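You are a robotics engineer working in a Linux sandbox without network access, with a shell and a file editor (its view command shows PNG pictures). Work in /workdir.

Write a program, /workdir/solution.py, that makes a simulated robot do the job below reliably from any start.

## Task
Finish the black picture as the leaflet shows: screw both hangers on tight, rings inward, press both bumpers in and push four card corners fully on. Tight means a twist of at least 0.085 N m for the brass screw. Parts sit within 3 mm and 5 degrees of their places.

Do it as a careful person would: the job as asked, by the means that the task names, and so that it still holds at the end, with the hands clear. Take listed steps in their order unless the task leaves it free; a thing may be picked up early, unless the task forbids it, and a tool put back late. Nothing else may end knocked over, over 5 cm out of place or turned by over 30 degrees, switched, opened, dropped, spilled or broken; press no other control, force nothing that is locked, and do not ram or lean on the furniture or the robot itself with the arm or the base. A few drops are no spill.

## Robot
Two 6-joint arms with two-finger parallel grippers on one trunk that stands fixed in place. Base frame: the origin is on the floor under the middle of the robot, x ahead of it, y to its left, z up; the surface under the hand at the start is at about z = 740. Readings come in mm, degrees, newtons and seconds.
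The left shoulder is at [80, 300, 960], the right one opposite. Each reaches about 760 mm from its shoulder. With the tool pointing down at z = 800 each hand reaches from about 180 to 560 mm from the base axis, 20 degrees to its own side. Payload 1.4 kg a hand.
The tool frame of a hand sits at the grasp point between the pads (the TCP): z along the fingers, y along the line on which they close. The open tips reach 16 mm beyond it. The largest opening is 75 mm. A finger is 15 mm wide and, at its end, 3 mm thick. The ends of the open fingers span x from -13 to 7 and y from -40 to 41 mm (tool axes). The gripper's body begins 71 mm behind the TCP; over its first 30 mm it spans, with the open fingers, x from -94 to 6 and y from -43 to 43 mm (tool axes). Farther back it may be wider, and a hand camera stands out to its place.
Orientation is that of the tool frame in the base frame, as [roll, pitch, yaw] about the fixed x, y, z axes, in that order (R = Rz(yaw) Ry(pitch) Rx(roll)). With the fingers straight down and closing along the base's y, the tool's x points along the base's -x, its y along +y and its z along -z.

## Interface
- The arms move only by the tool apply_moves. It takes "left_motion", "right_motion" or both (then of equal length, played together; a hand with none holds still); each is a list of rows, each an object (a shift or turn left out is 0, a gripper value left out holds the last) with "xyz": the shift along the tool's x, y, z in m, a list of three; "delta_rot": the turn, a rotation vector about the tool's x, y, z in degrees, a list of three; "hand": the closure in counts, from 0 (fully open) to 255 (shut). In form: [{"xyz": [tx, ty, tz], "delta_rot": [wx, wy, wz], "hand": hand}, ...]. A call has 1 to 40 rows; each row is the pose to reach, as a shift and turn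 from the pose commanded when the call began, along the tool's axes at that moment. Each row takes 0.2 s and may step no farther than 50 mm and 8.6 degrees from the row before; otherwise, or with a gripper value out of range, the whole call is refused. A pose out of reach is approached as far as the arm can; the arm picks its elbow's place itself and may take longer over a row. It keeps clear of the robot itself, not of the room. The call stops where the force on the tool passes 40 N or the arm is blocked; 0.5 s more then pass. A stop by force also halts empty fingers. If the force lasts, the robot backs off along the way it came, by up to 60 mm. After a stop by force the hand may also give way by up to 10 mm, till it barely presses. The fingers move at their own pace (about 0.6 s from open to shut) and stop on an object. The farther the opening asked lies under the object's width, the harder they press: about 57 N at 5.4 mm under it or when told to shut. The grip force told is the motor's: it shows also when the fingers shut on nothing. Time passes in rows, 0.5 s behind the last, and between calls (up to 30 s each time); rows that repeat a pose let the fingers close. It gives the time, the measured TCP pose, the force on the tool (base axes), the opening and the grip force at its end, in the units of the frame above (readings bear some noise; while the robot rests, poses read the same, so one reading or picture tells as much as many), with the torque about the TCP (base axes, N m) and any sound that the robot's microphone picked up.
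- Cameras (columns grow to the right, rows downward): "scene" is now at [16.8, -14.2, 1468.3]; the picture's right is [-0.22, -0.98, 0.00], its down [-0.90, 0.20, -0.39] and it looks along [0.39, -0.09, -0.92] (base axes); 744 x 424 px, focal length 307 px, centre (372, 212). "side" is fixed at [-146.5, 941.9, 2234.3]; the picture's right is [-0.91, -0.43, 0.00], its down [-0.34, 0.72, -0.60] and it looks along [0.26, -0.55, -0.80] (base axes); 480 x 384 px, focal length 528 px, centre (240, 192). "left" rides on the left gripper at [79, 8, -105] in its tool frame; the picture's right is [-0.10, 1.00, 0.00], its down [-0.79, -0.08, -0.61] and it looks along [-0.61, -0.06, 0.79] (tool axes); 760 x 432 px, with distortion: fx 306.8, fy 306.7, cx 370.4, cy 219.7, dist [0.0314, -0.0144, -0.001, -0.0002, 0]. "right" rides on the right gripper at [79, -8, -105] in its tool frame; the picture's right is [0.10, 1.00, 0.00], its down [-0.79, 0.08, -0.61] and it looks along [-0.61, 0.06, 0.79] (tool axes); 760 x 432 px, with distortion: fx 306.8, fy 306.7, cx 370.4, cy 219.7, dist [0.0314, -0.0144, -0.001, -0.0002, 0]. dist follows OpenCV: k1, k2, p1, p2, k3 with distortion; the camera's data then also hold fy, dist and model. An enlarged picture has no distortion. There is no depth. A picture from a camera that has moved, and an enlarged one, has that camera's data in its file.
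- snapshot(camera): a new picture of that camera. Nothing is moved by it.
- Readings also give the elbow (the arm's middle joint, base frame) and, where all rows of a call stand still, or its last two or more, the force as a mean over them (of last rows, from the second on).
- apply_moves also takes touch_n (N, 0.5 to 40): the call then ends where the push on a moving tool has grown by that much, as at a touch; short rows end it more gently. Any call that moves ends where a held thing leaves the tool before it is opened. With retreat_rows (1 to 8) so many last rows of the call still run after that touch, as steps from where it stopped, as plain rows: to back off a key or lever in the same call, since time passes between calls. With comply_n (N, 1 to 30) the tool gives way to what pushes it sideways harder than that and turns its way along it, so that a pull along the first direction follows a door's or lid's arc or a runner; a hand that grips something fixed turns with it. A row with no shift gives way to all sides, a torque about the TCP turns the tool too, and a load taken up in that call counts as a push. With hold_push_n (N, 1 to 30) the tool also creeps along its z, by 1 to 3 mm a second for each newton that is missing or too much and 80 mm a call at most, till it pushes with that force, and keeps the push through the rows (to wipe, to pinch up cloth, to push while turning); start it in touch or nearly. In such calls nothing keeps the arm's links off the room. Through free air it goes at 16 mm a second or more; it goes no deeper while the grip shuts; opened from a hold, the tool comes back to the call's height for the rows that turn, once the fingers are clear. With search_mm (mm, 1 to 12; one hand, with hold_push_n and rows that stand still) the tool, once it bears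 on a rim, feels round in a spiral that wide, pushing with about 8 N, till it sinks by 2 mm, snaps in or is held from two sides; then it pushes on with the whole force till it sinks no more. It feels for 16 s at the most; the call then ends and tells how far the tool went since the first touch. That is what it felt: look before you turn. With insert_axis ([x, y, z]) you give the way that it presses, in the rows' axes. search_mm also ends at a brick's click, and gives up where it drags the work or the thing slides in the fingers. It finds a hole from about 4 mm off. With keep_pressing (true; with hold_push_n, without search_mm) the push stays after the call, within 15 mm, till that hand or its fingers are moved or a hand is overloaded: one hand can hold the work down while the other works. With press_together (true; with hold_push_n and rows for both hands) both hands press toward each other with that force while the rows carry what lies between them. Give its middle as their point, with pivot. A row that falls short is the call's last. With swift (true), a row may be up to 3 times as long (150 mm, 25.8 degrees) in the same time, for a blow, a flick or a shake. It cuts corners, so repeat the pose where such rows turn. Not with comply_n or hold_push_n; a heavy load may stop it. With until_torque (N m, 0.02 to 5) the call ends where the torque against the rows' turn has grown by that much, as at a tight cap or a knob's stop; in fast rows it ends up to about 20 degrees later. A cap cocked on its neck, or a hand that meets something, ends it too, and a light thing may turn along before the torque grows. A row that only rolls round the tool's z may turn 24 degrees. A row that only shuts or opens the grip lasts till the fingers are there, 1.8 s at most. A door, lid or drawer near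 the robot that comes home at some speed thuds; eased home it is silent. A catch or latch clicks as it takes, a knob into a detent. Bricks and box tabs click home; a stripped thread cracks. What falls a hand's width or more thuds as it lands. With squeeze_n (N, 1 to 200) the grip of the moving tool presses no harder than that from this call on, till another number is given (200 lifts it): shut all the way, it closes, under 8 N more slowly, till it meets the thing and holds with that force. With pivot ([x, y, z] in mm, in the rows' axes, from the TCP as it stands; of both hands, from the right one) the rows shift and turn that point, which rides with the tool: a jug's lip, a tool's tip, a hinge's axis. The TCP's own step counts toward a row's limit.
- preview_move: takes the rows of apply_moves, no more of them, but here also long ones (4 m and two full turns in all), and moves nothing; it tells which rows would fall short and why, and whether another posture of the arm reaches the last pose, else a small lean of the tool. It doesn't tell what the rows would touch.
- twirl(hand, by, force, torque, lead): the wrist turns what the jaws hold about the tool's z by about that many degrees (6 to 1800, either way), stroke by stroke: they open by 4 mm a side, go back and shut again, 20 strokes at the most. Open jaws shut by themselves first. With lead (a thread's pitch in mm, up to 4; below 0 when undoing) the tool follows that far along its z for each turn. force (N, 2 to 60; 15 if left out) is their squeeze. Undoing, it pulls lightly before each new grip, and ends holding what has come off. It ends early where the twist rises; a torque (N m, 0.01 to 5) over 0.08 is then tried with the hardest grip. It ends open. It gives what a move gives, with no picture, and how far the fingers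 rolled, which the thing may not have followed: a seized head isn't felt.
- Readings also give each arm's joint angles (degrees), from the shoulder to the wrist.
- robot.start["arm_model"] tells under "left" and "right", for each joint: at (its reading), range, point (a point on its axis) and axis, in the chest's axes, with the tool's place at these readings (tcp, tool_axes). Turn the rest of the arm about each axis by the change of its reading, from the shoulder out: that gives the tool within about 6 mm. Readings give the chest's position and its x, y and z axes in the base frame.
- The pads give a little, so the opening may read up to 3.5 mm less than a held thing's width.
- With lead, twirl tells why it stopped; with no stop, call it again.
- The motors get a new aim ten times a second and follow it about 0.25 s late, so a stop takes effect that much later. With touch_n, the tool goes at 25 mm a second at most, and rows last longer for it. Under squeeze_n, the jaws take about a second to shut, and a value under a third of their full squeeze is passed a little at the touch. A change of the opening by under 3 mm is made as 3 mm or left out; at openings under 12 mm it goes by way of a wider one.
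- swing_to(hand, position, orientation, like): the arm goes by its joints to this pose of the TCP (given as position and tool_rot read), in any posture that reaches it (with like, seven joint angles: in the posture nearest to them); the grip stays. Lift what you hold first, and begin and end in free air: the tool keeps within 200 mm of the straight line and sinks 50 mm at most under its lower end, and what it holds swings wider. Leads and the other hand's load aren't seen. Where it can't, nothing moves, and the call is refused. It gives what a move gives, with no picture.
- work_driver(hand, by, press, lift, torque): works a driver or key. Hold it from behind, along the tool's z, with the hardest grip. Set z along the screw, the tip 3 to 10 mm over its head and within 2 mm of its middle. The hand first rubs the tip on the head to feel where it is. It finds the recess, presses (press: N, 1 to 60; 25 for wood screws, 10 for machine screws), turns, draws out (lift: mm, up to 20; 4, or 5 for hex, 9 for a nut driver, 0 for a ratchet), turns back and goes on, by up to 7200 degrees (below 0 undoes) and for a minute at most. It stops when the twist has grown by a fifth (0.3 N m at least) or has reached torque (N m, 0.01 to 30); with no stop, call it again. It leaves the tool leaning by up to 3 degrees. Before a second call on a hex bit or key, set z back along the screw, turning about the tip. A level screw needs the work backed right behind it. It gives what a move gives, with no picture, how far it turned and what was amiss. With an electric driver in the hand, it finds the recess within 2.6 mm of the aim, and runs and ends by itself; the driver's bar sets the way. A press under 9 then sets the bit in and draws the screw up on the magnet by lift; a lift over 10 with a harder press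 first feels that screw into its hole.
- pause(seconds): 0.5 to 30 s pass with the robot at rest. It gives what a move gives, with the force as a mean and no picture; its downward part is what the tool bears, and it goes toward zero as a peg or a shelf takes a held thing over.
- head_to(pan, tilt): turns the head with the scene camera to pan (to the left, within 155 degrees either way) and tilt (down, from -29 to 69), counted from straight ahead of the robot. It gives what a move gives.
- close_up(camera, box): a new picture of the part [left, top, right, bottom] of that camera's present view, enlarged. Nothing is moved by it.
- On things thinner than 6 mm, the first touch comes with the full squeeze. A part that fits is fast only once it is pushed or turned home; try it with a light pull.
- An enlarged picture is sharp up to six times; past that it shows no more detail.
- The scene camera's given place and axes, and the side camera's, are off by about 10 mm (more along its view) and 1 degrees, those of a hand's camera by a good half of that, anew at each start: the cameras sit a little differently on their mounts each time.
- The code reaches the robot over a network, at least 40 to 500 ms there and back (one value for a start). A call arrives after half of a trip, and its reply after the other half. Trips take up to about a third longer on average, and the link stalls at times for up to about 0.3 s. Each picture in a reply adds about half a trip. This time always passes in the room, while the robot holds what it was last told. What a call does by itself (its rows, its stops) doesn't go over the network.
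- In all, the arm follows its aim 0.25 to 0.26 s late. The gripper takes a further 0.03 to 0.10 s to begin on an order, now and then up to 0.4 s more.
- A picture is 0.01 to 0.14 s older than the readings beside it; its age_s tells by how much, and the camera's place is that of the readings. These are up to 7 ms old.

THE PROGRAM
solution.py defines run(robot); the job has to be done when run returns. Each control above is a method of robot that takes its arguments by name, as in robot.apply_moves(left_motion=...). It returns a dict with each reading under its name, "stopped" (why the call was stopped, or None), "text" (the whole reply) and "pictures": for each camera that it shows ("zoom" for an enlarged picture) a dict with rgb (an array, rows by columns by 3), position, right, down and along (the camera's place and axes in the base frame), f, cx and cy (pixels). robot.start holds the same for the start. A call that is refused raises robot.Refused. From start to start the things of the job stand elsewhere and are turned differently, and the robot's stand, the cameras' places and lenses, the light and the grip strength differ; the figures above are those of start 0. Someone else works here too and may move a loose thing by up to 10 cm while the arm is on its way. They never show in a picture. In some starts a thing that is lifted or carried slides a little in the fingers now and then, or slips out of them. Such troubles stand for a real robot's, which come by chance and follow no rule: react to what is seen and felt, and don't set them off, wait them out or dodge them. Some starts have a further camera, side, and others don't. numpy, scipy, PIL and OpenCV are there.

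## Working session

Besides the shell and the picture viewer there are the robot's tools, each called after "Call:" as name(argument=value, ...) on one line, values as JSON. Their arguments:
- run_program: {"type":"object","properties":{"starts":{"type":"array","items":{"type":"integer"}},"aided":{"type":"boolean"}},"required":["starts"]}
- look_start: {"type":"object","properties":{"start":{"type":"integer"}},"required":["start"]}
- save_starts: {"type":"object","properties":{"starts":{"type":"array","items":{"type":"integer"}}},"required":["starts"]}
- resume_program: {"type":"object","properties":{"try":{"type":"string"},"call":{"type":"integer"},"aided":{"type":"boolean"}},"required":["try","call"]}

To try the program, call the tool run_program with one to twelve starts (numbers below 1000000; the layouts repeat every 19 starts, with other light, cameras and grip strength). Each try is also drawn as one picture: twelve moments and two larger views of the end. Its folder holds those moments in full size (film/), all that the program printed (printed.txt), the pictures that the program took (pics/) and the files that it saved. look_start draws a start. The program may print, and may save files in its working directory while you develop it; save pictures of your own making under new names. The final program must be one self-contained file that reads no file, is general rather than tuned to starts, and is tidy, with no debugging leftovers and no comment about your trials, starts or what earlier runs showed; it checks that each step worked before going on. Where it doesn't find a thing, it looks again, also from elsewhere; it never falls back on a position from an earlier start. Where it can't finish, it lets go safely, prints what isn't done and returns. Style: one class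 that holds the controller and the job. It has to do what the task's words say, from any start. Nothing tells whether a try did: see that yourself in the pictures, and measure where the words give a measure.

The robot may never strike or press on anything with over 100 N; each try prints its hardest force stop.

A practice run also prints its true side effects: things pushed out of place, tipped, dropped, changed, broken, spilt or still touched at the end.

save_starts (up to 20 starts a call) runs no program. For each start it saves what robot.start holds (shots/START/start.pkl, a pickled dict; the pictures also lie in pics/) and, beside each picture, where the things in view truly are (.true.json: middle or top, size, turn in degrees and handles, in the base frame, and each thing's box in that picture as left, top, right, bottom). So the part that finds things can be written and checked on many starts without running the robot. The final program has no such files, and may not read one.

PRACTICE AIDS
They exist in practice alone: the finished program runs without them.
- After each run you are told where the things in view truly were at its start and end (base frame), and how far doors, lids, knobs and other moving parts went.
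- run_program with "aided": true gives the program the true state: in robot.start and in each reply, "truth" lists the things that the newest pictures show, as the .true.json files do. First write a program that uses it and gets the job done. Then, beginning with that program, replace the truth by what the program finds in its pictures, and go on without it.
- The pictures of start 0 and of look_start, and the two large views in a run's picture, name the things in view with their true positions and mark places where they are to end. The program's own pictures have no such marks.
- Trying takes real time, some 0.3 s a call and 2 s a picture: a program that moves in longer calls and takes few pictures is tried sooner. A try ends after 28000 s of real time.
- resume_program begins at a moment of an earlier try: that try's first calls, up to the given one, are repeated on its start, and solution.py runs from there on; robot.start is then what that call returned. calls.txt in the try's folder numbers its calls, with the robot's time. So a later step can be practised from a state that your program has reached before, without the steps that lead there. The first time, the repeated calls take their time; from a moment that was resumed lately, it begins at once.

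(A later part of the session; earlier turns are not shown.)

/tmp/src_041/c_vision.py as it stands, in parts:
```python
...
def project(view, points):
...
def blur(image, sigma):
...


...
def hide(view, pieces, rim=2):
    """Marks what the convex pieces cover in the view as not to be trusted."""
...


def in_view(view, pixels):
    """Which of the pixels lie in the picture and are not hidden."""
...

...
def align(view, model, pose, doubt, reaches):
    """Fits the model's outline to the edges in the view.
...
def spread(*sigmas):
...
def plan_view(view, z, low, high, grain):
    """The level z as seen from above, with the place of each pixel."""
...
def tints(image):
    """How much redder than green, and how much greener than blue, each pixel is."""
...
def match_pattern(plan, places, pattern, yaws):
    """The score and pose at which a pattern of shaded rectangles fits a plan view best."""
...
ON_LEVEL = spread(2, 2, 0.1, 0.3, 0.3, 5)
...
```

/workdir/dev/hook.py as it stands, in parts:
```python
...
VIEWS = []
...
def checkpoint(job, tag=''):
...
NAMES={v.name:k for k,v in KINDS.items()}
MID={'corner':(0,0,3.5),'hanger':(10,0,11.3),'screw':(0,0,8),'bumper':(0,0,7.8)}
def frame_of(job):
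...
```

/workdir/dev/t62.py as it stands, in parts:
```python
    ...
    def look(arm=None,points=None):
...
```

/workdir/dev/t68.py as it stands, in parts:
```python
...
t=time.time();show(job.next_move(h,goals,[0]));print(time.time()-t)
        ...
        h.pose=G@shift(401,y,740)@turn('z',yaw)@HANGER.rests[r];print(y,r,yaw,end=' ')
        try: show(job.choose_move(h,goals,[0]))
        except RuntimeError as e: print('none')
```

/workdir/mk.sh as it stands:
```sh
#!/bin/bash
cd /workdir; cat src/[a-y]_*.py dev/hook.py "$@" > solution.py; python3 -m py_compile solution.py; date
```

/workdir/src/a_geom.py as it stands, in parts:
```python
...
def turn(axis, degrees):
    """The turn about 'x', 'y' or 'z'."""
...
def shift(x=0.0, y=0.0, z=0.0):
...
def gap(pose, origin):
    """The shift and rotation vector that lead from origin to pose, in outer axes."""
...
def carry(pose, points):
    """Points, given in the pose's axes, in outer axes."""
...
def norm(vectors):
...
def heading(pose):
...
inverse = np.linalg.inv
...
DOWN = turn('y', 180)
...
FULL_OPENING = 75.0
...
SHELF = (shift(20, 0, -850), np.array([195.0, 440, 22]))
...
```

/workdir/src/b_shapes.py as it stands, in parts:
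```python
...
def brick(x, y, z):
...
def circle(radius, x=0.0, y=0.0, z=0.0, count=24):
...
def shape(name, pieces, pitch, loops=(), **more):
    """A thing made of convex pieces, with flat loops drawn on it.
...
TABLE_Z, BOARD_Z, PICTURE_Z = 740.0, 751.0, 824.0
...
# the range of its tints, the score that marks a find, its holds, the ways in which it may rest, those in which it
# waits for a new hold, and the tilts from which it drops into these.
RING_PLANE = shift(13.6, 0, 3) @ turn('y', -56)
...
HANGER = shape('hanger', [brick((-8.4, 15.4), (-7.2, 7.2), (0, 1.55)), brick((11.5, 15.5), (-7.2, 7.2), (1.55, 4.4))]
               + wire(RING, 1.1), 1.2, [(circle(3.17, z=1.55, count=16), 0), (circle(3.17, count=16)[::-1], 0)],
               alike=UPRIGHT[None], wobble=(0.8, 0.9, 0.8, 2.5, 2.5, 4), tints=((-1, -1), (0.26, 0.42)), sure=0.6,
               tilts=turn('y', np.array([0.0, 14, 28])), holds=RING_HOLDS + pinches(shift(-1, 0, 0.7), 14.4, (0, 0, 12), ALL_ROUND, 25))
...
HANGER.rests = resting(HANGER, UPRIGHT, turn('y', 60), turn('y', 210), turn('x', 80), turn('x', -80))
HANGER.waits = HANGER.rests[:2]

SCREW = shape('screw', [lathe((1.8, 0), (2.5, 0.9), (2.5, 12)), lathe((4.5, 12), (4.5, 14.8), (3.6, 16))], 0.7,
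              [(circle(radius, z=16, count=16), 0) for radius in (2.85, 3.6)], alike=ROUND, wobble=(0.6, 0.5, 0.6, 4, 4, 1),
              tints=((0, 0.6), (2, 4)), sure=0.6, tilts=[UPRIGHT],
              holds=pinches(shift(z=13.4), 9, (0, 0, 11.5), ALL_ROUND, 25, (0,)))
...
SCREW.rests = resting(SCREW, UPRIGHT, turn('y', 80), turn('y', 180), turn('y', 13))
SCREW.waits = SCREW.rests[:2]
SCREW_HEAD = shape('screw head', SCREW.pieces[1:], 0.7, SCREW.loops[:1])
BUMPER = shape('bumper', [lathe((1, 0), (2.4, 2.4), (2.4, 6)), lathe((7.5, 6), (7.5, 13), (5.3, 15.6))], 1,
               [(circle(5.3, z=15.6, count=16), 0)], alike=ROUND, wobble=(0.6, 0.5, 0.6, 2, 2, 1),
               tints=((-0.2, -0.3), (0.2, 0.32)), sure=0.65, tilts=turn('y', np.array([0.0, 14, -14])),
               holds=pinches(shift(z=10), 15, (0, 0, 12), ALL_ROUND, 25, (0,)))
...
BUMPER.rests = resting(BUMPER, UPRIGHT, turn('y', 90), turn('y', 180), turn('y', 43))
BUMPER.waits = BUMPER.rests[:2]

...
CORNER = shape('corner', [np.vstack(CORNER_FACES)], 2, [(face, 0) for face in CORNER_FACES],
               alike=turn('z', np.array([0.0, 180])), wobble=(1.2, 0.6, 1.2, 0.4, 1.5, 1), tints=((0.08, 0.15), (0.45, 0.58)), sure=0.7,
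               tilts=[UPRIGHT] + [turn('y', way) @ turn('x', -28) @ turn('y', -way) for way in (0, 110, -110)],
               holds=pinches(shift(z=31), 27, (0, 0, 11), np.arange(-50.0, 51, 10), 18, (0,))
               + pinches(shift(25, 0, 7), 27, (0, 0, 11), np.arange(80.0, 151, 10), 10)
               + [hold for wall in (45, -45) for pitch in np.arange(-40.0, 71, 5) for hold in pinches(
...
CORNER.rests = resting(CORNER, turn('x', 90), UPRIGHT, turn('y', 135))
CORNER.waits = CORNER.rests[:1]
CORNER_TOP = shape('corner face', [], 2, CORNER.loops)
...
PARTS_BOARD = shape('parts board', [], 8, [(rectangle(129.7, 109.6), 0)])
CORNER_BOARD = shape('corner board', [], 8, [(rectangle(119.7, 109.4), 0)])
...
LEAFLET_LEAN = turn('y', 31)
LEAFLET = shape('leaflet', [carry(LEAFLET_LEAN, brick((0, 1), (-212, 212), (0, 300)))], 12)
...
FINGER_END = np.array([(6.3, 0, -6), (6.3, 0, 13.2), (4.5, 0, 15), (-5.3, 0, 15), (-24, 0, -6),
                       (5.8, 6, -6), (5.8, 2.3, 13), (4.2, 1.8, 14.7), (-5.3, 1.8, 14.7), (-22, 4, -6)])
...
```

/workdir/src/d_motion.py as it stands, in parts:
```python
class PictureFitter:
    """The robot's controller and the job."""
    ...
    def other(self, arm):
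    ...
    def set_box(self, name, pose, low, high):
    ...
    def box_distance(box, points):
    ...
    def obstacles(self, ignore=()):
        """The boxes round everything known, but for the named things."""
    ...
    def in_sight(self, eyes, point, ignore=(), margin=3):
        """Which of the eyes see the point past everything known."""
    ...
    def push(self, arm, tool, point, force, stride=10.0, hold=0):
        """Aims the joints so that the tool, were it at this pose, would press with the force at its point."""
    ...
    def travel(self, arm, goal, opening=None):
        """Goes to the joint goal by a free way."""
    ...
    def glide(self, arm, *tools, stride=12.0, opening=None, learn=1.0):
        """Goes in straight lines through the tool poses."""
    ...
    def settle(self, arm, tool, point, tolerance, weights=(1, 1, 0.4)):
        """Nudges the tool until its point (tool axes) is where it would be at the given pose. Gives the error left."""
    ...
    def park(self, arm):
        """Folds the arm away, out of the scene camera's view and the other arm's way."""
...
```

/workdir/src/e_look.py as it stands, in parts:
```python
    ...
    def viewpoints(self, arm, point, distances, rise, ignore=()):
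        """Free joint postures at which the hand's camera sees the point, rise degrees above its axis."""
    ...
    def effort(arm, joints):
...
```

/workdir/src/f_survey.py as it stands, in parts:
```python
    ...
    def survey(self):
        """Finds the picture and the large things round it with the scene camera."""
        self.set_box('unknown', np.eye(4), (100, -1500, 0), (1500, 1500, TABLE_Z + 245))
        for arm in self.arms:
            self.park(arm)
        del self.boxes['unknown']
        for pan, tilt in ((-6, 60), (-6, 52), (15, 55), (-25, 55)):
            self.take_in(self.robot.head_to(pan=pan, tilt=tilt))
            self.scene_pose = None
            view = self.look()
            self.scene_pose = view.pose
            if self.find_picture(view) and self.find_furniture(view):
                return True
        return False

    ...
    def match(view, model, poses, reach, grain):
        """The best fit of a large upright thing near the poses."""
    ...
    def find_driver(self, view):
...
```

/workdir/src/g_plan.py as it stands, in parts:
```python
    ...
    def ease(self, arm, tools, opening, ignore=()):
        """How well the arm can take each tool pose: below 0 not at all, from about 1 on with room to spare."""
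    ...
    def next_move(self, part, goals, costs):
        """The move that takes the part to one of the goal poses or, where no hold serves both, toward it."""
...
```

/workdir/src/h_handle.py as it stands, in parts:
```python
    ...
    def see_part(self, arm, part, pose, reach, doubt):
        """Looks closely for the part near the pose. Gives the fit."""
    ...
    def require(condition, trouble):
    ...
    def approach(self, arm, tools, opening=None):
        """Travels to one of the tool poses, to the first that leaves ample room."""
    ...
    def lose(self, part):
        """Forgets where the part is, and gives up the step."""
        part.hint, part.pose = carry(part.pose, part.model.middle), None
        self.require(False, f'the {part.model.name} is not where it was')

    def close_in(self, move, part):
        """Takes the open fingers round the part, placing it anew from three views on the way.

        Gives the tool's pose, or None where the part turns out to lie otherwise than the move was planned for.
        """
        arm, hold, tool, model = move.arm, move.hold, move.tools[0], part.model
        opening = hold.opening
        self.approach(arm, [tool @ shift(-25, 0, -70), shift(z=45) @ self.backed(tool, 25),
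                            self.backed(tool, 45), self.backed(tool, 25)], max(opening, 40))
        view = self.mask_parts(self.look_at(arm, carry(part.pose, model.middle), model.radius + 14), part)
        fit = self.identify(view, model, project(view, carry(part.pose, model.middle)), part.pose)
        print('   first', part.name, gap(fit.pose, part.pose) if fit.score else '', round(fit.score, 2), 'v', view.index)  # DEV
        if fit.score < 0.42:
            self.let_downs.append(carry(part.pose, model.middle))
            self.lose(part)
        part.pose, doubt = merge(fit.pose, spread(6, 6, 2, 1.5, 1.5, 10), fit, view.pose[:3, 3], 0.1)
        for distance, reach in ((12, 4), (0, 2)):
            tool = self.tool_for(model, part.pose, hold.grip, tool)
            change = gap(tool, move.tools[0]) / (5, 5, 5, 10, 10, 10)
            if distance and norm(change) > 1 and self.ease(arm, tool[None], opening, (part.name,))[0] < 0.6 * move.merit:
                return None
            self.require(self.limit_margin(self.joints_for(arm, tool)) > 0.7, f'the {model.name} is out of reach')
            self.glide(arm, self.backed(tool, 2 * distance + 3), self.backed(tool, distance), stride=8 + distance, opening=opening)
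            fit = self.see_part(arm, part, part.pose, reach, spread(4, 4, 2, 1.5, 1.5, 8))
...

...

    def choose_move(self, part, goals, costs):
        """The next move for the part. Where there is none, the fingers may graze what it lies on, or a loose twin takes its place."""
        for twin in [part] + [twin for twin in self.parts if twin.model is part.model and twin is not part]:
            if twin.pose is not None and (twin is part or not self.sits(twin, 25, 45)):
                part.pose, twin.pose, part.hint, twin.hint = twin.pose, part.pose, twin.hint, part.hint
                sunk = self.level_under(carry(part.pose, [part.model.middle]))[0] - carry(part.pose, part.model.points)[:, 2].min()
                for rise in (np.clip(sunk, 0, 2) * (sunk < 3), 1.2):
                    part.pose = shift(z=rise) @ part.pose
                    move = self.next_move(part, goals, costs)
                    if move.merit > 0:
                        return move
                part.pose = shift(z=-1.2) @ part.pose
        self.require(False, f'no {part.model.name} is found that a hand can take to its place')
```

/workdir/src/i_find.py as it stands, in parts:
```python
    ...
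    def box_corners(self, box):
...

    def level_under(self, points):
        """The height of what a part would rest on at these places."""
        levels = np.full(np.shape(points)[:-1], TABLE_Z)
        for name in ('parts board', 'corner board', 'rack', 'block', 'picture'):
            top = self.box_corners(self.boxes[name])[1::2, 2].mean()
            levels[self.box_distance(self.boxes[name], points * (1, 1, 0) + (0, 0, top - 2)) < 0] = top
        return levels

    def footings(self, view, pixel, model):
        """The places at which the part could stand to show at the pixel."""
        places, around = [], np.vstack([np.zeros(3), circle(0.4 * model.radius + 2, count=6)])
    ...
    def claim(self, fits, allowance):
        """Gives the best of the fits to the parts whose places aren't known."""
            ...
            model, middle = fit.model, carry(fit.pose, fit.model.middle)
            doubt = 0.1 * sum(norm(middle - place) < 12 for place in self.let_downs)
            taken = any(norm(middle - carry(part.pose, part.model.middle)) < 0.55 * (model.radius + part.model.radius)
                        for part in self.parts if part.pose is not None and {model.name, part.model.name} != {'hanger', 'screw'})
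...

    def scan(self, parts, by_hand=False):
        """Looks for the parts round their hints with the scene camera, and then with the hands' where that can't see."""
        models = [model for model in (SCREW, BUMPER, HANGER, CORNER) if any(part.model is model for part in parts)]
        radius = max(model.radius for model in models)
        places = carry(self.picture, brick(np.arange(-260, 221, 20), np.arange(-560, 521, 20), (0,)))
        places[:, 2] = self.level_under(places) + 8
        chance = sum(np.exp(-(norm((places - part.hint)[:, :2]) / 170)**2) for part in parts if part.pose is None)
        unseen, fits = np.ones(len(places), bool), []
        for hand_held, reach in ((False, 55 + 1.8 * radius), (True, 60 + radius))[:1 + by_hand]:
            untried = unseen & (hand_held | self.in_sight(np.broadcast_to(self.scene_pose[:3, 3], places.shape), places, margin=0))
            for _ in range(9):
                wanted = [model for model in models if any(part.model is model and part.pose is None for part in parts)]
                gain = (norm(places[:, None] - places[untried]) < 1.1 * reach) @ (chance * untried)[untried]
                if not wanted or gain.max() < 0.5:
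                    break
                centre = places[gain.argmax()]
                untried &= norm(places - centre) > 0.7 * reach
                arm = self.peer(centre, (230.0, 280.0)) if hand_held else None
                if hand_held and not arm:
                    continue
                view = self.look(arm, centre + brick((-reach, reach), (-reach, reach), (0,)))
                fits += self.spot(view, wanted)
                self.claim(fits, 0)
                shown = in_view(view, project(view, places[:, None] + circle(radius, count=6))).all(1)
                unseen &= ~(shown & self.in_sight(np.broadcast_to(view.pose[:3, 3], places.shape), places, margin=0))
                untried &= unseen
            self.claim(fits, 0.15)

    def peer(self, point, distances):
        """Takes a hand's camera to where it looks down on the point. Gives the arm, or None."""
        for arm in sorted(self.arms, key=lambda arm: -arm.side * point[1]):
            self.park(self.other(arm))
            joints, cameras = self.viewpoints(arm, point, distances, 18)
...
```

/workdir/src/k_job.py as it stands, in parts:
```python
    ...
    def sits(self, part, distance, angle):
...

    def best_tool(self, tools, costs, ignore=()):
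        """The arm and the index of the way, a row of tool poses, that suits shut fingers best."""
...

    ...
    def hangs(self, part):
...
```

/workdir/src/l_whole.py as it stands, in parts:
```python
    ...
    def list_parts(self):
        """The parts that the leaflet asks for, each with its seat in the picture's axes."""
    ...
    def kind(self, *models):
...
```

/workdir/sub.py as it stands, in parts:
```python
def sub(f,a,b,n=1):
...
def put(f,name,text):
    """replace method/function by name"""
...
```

View /tmp/m.png

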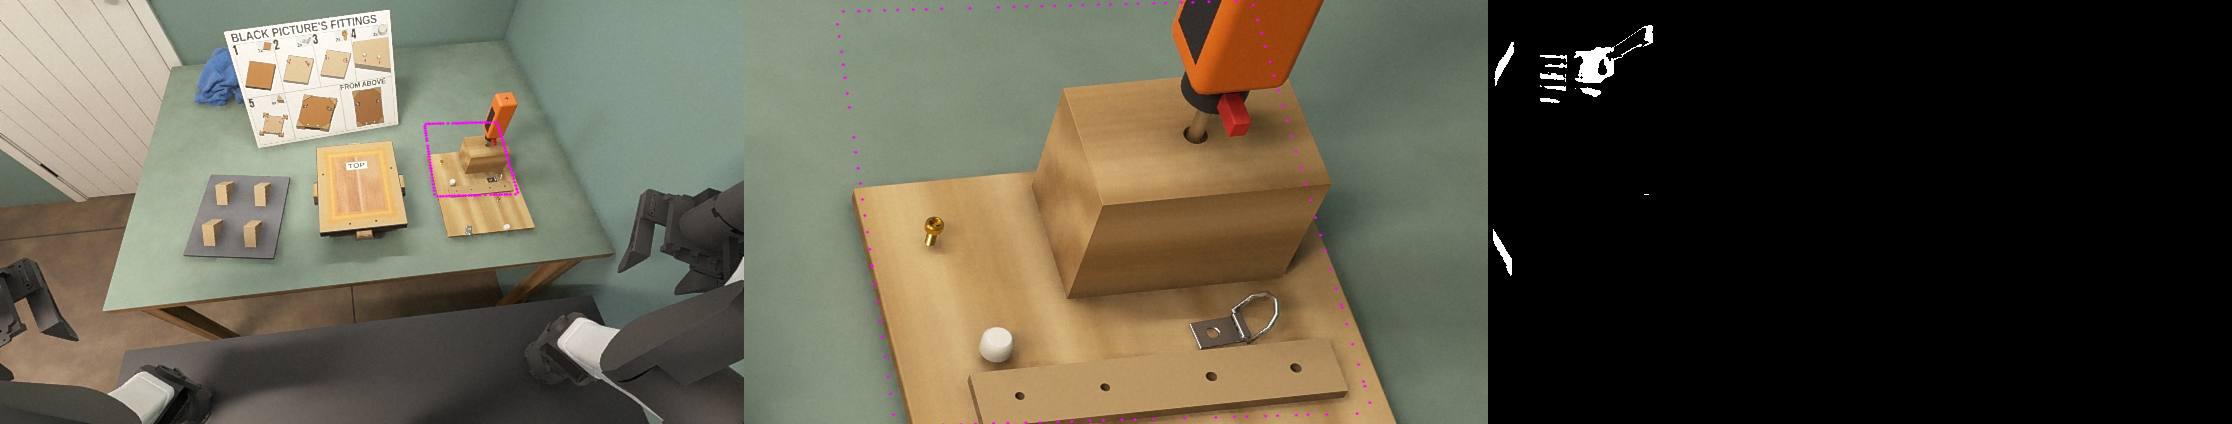

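```bash
cd /workdir && python3 - <<'E'
exec(open('/workdir/sub.py').read())
put('f','find_furniture','''
    def find_board(self, view, model, evidence, places):
        """The best fit of a board where the plan view speaks for it."""
        length, width, _ = model.points.max(0)
        _, pose = match_pattern(evidence.astype(np.float32), places, [(-length, length, width, 1)],
                                heading(self.picture) + np.arange(-30, 31, 3))
        for reach, skew in ((40, 6.0), (150, 24.0)):
            fit = self.match(view, model, pose @ turn('z', np.arange(-skew, skew + 1, 2)), reach, 2.5)
            near = self.look(None, carry(fit.pose, 1.08 * model.points))
            hide(near, [self.box_corners(SHELF)])
            fit = max((align(near, model, start, spread(3, 3, 0.5, 0.2, 0.2, 1), (8, 6, 4, 2))
                       for start in shift(*brick((-7, 0, 7), (-7, 0, 7), (0,)).T) @ fit.pose), key=lambda fit: fit.score)
            print('   board', round(fit.score, 2), round(fit.seen, 2), fit.pose[2, 3].round(1), gap(fit.pose, pose))  # DEV
            if fit.score > 0.6:
                break
        self.set_box(model.name, fit.pose, (-length - 1, -width - 1, TABLE_Z - BOARD_Z), (length + 1, width + 1, 0))
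        return fit

    def find_furniture(self, view):
        """Finds the two boards, the driver in its block and the leaflet."""
        plan, places = plan_view(view, BOARD_Z, self.picture[:2, 3] - (330, 620), self.picture[:2, 3] + (330, 620), 4)
        along, across, _ = np.moveaxis(np.abs(carry(inverse(self.picture), places)), -1, 0)
        red, yellow = tints(blur(plan, 0.8))
        beside = (across > 150) & (along < 180)
        table = beside & (red <= np.percentile(red[beside], 25))
        red, yellow = red - np.median(red[table]), yellow - np.median(yellow[table])
        wood = beside * np.clip(red / 0.15, 0, 1) * np.clip(yellow / 0.15, 0, 1) * (red < 0.7)
        grey = beside * np.clip(red / 0.08, 0, 1) * np.clip(-yellow / 0.08, 0, 1)
        fits = [self.find_board(view, PARTS_BOARD, wood, places), self.find_board(view, CORNER_BOARD, grey, places)]
        self.boards = [fit.pose for fit in fits]
        self.set_box('rack', self.boards[0], (-21, -94, 0), (9, 79, 6))
        self.set_box('fence', self.picture, (-600, -900, -200), (800, -590, 800))
        fit = self.match(view, LEAFLET, self.picture @ shift(240, 0, TABLE_Z - PICTURE_Z)
                         @ turn('z', np.arange(-24.0, 25, 2)), 130, 4.0)
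        self.set_box('leaflet', fit.pose @ LEAFLET_LEAN, (-4, -220, 0), (60, 220, 308))
        self.leaflet = fit  # DEV
        return min(fit.score for fit in fits) > 0.45 and self.find_driver(view)
''')
put('i','level_under','''
    def level_under(self, points):
        """The height of what a part would rest on at these places."""
        levels = np.full(np.shape(points)[:-1], TABLE_Z)
        for name in ('parts board', 'corner board', 'rack', 'block', 'picture'):
            bottom, top = self.box_corners(self.boxes[name])[:, 2].reshape(4, 2).mean(0)
            over = self.box_distance(self.boxes[name], points * (1, 1, 0) + (0, 0, top - 2)) < 0
            levels[over & (points[..., 2] > bottom - 15)] = top
        return levels
''')
sub('i',"""            doubt = 0.1 * sum(norm(middle - place) < 12 for place in self.let_downs)
""","""            doubt = 0.1 * sum(norm(middle - place) < 12 for place in self.let_downs) + 0.7 * allowance * (middle[2] > PICTURE_Z)
""")
put('i','scan','''
    def scan(self, parts, by_hand=False):
        """Looks for the parts round their hints with the scene camera, and then with the hands' where that can't see."""
        models = [model for model in (SCREW, BUMPER, HANGER, CORNER) if any(part.model is model for part in parts)]
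        radius = max(model.radius for model in models)
        places = carry(self.picture, np.vstack([brick(np.arange(-220, 221, 20), np.arange(-560, 521, 20), (0,)),
                                                brick((-115, -90, -60, 60, 90, 115), (-92, -75, -55, 55, 75, 92), (-80,))]))
        places[:, 2] = self.level_under(places) + 8
        chance = sum(np.exp(-(norm((places - part.hint)[:, :2]) / width)**2) * 170 / width
                     for part in parts if part.pose is None for width in (70, 170))
        unseen, fits = np.ones(len(places)), []
        for hand_held, reach in ((False, 55 + 1.8 * radius), (True, 60 + radius))[:1 + by_hand]:
            untried = hand_held | self.in_sight(np.broadcast_to(self.scene_pose[:3, 3], places.shape), places, margin=0)
            for _ in range(10):
                wanted = [model for model in models if any(part.model is model and part.pose is None for part in parts)]
                worth = chance * unseen * untried
                gain = np.exp(-(norm(places[:, None] - places) / reach)**6) @ worth * (1 + 0.1 * self.random.random(len(places)))
                if not wanted or gain.max() < 0.5:
                    break
                centre = places[gain.argmax()]
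                near = norm(places - centre) < 0.7 * reach
                arm = self.peer(centre, places[near], worth[near]) if hand_held else None
                untried &= ~near
                if arm or not hand_held:
                    view = self.look(arm, centre + brick((-reach, reach), (-reach, reach), (0,)))
                    fits += self.spot(view, wanted)
                    self.claim(fits, 0)
                    shown = in_view(view, project(view, places[:, None] + circle(radius, count=6))).all(1)
                    shown &= self.in_sight(np.broadcast_to(view.pose[:3, 3], places.shape), places, margin=8)
                    unseen[shown], untried[shown] = 0.08, False
            self.claim(fits, 0.15 if hand_held == by_hand else 0.04)
''')
put('i','peer','''
    def peer(self, centre, places, worth):
        """Takes a hand's camera to where it best sees these places round the centre. Gives the arm, or None."""
        choices = []
        for arm in self.arms:
            self.park(self.other(arm))
            joints, cameras = self.viewpoints(arm, centre, (230.0, 280.0), 18, ('picture',))
            shown = sum(share * self.in_sight(cameras[:, :3, 3], place, margin=8) for place, share in zip(places, worth))
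            merits = shown / (worth.sum() + 0.01) - 0.3 * cameras[:, 2, 2] - self.effort(arm, joints) / 1000
            choices += zip(merits, itertools.repeat(arm), joints)
        for _, arm, joints in sorted(choices, key=lambda choice: -choice[0])[:3]:
            if self.travel(arm, joints, FULL_OPENING):
                return arm
        return None
''')
sub('h',"""            self.let_downs.append(carry(part.pose, model.middle))
""","")
sub('h',"""        part.hint, part.pose = carry(part.pose, part.model.middle), None
""","""        part.hint, part.pose = carry(part.pose, part.model.middle), None
        self.let_downs.append(part.hint)
""")
put('h','choose_move','''
    def choose_move(self, part, goals, costs):
        """The next move for the part. Where there is none, a loose twin takes its place, or it is drawn into the open."""
        for twin in [part] + [twin for twin in self.parts if twin.model is part.model and twin is not part]:
            if twin.pose is not None and (twin is part or not self.sits(twin, 25, 45) and not self.hangs(twin)):
                part.pose, twin.pose, part.hint, twin.hint = twin.pose, part.pose, twin.hint, part.hint
                sunk = self.level_under(carry(part.pose, [part.model.middle]))[0] - carry(part.pose, part.model.points)[:, 2].min()
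                for rise in (np.clip(sunk, 0, 2) * (sunk < 3), 1.2):
                    part.pose = shift(z=rise) @ part.pose
                    move = self.next_move(part, goals, costs)
                    if move.merit > 0 and sum(norm((snag - move.tools[0])[:3, 3]) < 25 for snag in self.snags) < 3:
                        return move
                part.pose = shift(z=-1.2) @ part.pose
        self.require(part.pose is not None, f'no {part.model.name} is found')
        self.drag_out(part)
        self.lose(part)

    def best_tool(self, tools, costs, ignore=()):
        """The arm and the index of the way, a row of tool poses, that suits shut fingers best."""
        eases = [self.ease(arm, tools.reshape(-1, 4, 4), 0, ignore).reshape(tools.shape[:2]).min(1) for arm in self.arms]
        side, index = np.unravel_index(np.argmax(np.array(eases) * (1 - costs)), np.shape(eases))
        self.require(eases[side][index] > 0, 'the fingers cannot get there')
        return self.arms[side], index

    def drag_out(self, part):
        """Presses the fingertips on the part and draws it away from what stands round it."""
        model, tip, heights = part.model, np.array([0, 0, 15.0]), carry(part.pose, part.model.points)[:, 2]
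        spot = min(carry(part.pose, model.cores), key=lambda point: point[2])
        spot[2] = spot[2] + 1.5 if model is HANGER else heights.max()
        steps = circle(20 + 0.7 * model.radius, count=12)
        lines = spot * (1, 1, 0) + np.linspace(0.4 * steps, steps, 4)[:, :, None] + brick((0,), (0,), heights.min() + (4, 35, 70))
        room = np.min([self.box_distance(box, lines).min(2) for box in self.obstacles((part.name,))
                       if self.box_corners(box)[:, 2].max() > heights.min() + 3], 0)
        gain = np.clip(room[-1] / 60, 0.02, 1) * np.clip(room.min(0) / 8, 0.02, 1) * (1 - 0.3 * self.random.random(len(steps)))
        gain *= carry(inverse(self.picture), spot + steps)[:, 0] > min(-165, carry(inverse(self.picture), spot)[0])
        way, bearing, lean, spin = (grid.ravel() for grid in np.meshgrid(
            np.argsort(-gain)[:5], np.arange(0.0, 360, 30), (8.0, 25, 40, 50, 60), np.arange(0.0, 360, 30)))
        stances = turn('z', bearing) @ turn('y', lean) @ turn('z', spin) @ DOWN @ shift(*-tip)
        tools = shift(*spot) @ shift(z=-carry(stances, np.vstack([FINGER_END, FINGER_END * (1, -1, 1)]))[..., 2].min(1)) @ stances
        ways = np.stack([shift(z=12) @ tools @ shift(z=-25), tools, shift(*steps[way].T) @ tools], 1)
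        arm, index = self.best_tool(shift(z=1) @ ways, 1 - gain[way] * (1 - lean / 150), (part.name,))
        print('drag', part.name, arm.name, steps[way[index]], lean[index], '#', self.robot.n, self.robot.clock)  # DEV
        self.approach(arm, ways[index, :1], 0)
        fit = self.see_part(arm, part, part.pose, 6, ON_LEVEL)
        above, start, end = shift(*(fit.pose - part.pose)[:2, 3] * (fit.score > 0.4)) @ ways[index]
        self.glide(arm, above, shift(z=3) @ start)
        self.settle(arm, shift(z=3) @ start, tip, 1.2)
        for tool in (start, end):
            self.push(arm, tool, tip, (0, 0, -2.5), 3, 1)
        self.glide(arm, shift(z=10) @ end, shift(z=22) @ end @ shift(z=-20))
        part.pose = shift(*steps[way[index]]) @ part.pose
''')
put('k','best_tool','')
sub('b',"""# waits for a new hold, and the tilts from which it drops into these.""","""# waits for a new hold, the tilts from which it drops into these, and the cores over which a fingertip can drag it.""")
sub('b',"HANGER.waits = HANGER.rests[:2]","HANGER.waits, HANGER.cores = HANGER.rests[:2], [(2, 0, 0.8), carry(RING_PLANE, (10.5, 0, 0))]")
sub('b',"SCREW.waits = SCREW.rests[:2]","SCREW.waits, SCREW.cores = SCREW.rests[:2], [(0, 0, 13)]")
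sub('b',"BUMPER.waits = BUMPER.rests[:2]","BUMPER.waits, BUMPER.cores = BUMPER.rests[:2], [(0, 0, 10)]")
sub('b',"CORNER.waits = CORNER.rests[:1]","CORNER.waits, CORNER.cores = CORNER.rests[:1], [(0, 0, 20)]")
E
cat > dev/surv.py <<'E'
def experiment(robot):
    job=PictureFitter(robot);T0={(t['name'],tuple(t['centre'])):t for t in robot.things}
    ok=job.survey();print('SURVEY',ok,round(job.leaflet.score,2),round(job.driver.score,2),round(job.block.score,2))
    job.look();T0.update({(t['name'],tuple(t['centre'])):t for t in robot.things});F=frame_of(job)
    job.list_parts();job.scan(job.kind(HANGER,SCREW,BUMPER));job.scan(job.kind(CORNER));checkpoint(job)
    o=[]
    for p in job.parts:
        if p.pose is None: o.append(p.name+' NONE');continue
        c=carry(F@inverse(job.picture)@p.pose,MID[p.model.name]);t=min((t for t in T0.values() if t['name']==NAMES[p.model.name]),key=lambda t:norm(t['centre']-c))
        tilt=np.degrees(np.arccos(np.clip(p.pose[2,2],-1,1)))+90*(p.model is CORNER)
        if norm(t['centre']-c)>4 or abs(tilt-t['tilt'])>20: o.append(f"{p.name} {c-t['centre']} {tilt:.0f}/{t['tilt']}")
    print('RESULT',o,len(VIEWS))
E
sed -i 's/        except RuntimeError as e: print(.none.)/        except (RuntimeError,AttributeError) as e: print(str(e)[:40])/' dev/t68.py; python3 dev/t68.py | grep -v "no attr" | cut -c1-100; ./mk.sh dev/surv.py
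```

```text
0.87 right 14.4 -70.0 [435.82  51.33 835.23] 28.0 1.0
3.145911455154419
-167 0 -27 0.26 right 2 -40.0 [ 300.61 -142.14  824.  ] 0.0 1.0
-167 0 60 drag right hanger right [ -0.   -34.97   0.  ] 25.0 # 0 0
'types.SimpleNamespace' object has no at
-167 0 150 drag right hanger right [ 17.48 -30.28   0.  ] 25.0 # 0 0
'types.SimpleNamespace' object has no at
-167 0 240 0.26 right 2 20.0 [ 307.43 -153.78  824.  ] 0.0 1.0
-167 1 -27 drag right hanger right [ 17.48 -30.28   0.  ] 25.0 # 0 0
'types.SimpleNamespace' object has no at
-167 1 60 0.32 right 2 -10.0 [ 258.68 -157.88  835.23] 28.0 1.0
-167 1 150 0.11 right 2 20.0 [ 296.96 -140.83  835.23] 28.0 1.0
-167 1 240 drag right hanger right [ 17.48 -30.28   0.  ] 25.0 # 0 0
'types.SimpleNamespace' object has no at
-150 0 -27 0.19 right 2 -20.0 [ 248.11 -142.44  824.  ] 0.0 1.0
-150 0 60 drag right hanger right [ -0.   -34.97   0.  ] 40.0 # 0 0
'types.SimpleNamespace' object has no at
-150 0 150 drag right hanger right [ -0.   -34.97   0.  ] 50.0 # 0 0
'types.SimpleNamespace' object has no at
-150 0 240 0.25 right 2 20.0 [ 307.43 -153.78  824.  ] 0.0 1.0
-150 1 -27 drag right hanger right [ -0.   -34.97   0.  ] 50.0 # 0 0
'types.SimpleNamespace' object has no at
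-150 1 60 0.28 right 2 -30.0 [ 254.28 -157.9   835.23] 28.0 1.0
-150 1 150 0.16 right 2 20.0 [332.4  -64.97 837.34] 60.0 0.5000000000000001
-150 1 240 drag right hanger right [ -0.   -34.97   0.  ] 40.0 # 0 0
'types.SimpleNamespace' object has no at
-130 0 -27 drag right hanger right [34.97  0.    0.  ] 60.0 # 0 0
'types.SimpleNamespace' object has no at
-130 0 60 drag right hanger right [34.97  0.    0.  ] 60.0 # 0 0
'types.SimpleNamespace' object has no at
-130 0 150 drag right hanger right [ 30.28 -17.48   0.  ] 60.0 # 0 0
'types.SimpleNamespace' object has no at
-130 0 240 0.05 right 2 20.0 [323.31 -57.39 824.  ] 0.0 1.0
-130 1 -27 drag right hanger right [ 30.28 -17.48   0.  ] 60.0 # 0 0
'types.SimpleNamespace' object has no at
-130 1 60 0.06 right 2 -20.0 [312.29 -76.73 837.34] 60.0 0.5000000000000001
-130 1 150 drag right hanger right [ 30.28 -17.48   0.  ] 60.0 # 0 0
'types.SimpleNamespace' object has no at
-130 1 240 drag right hanger right [34.97  0.    0.  ] 60.0 # 0 0
'types.SimpleNamespace' object has no at
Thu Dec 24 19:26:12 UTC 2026
```

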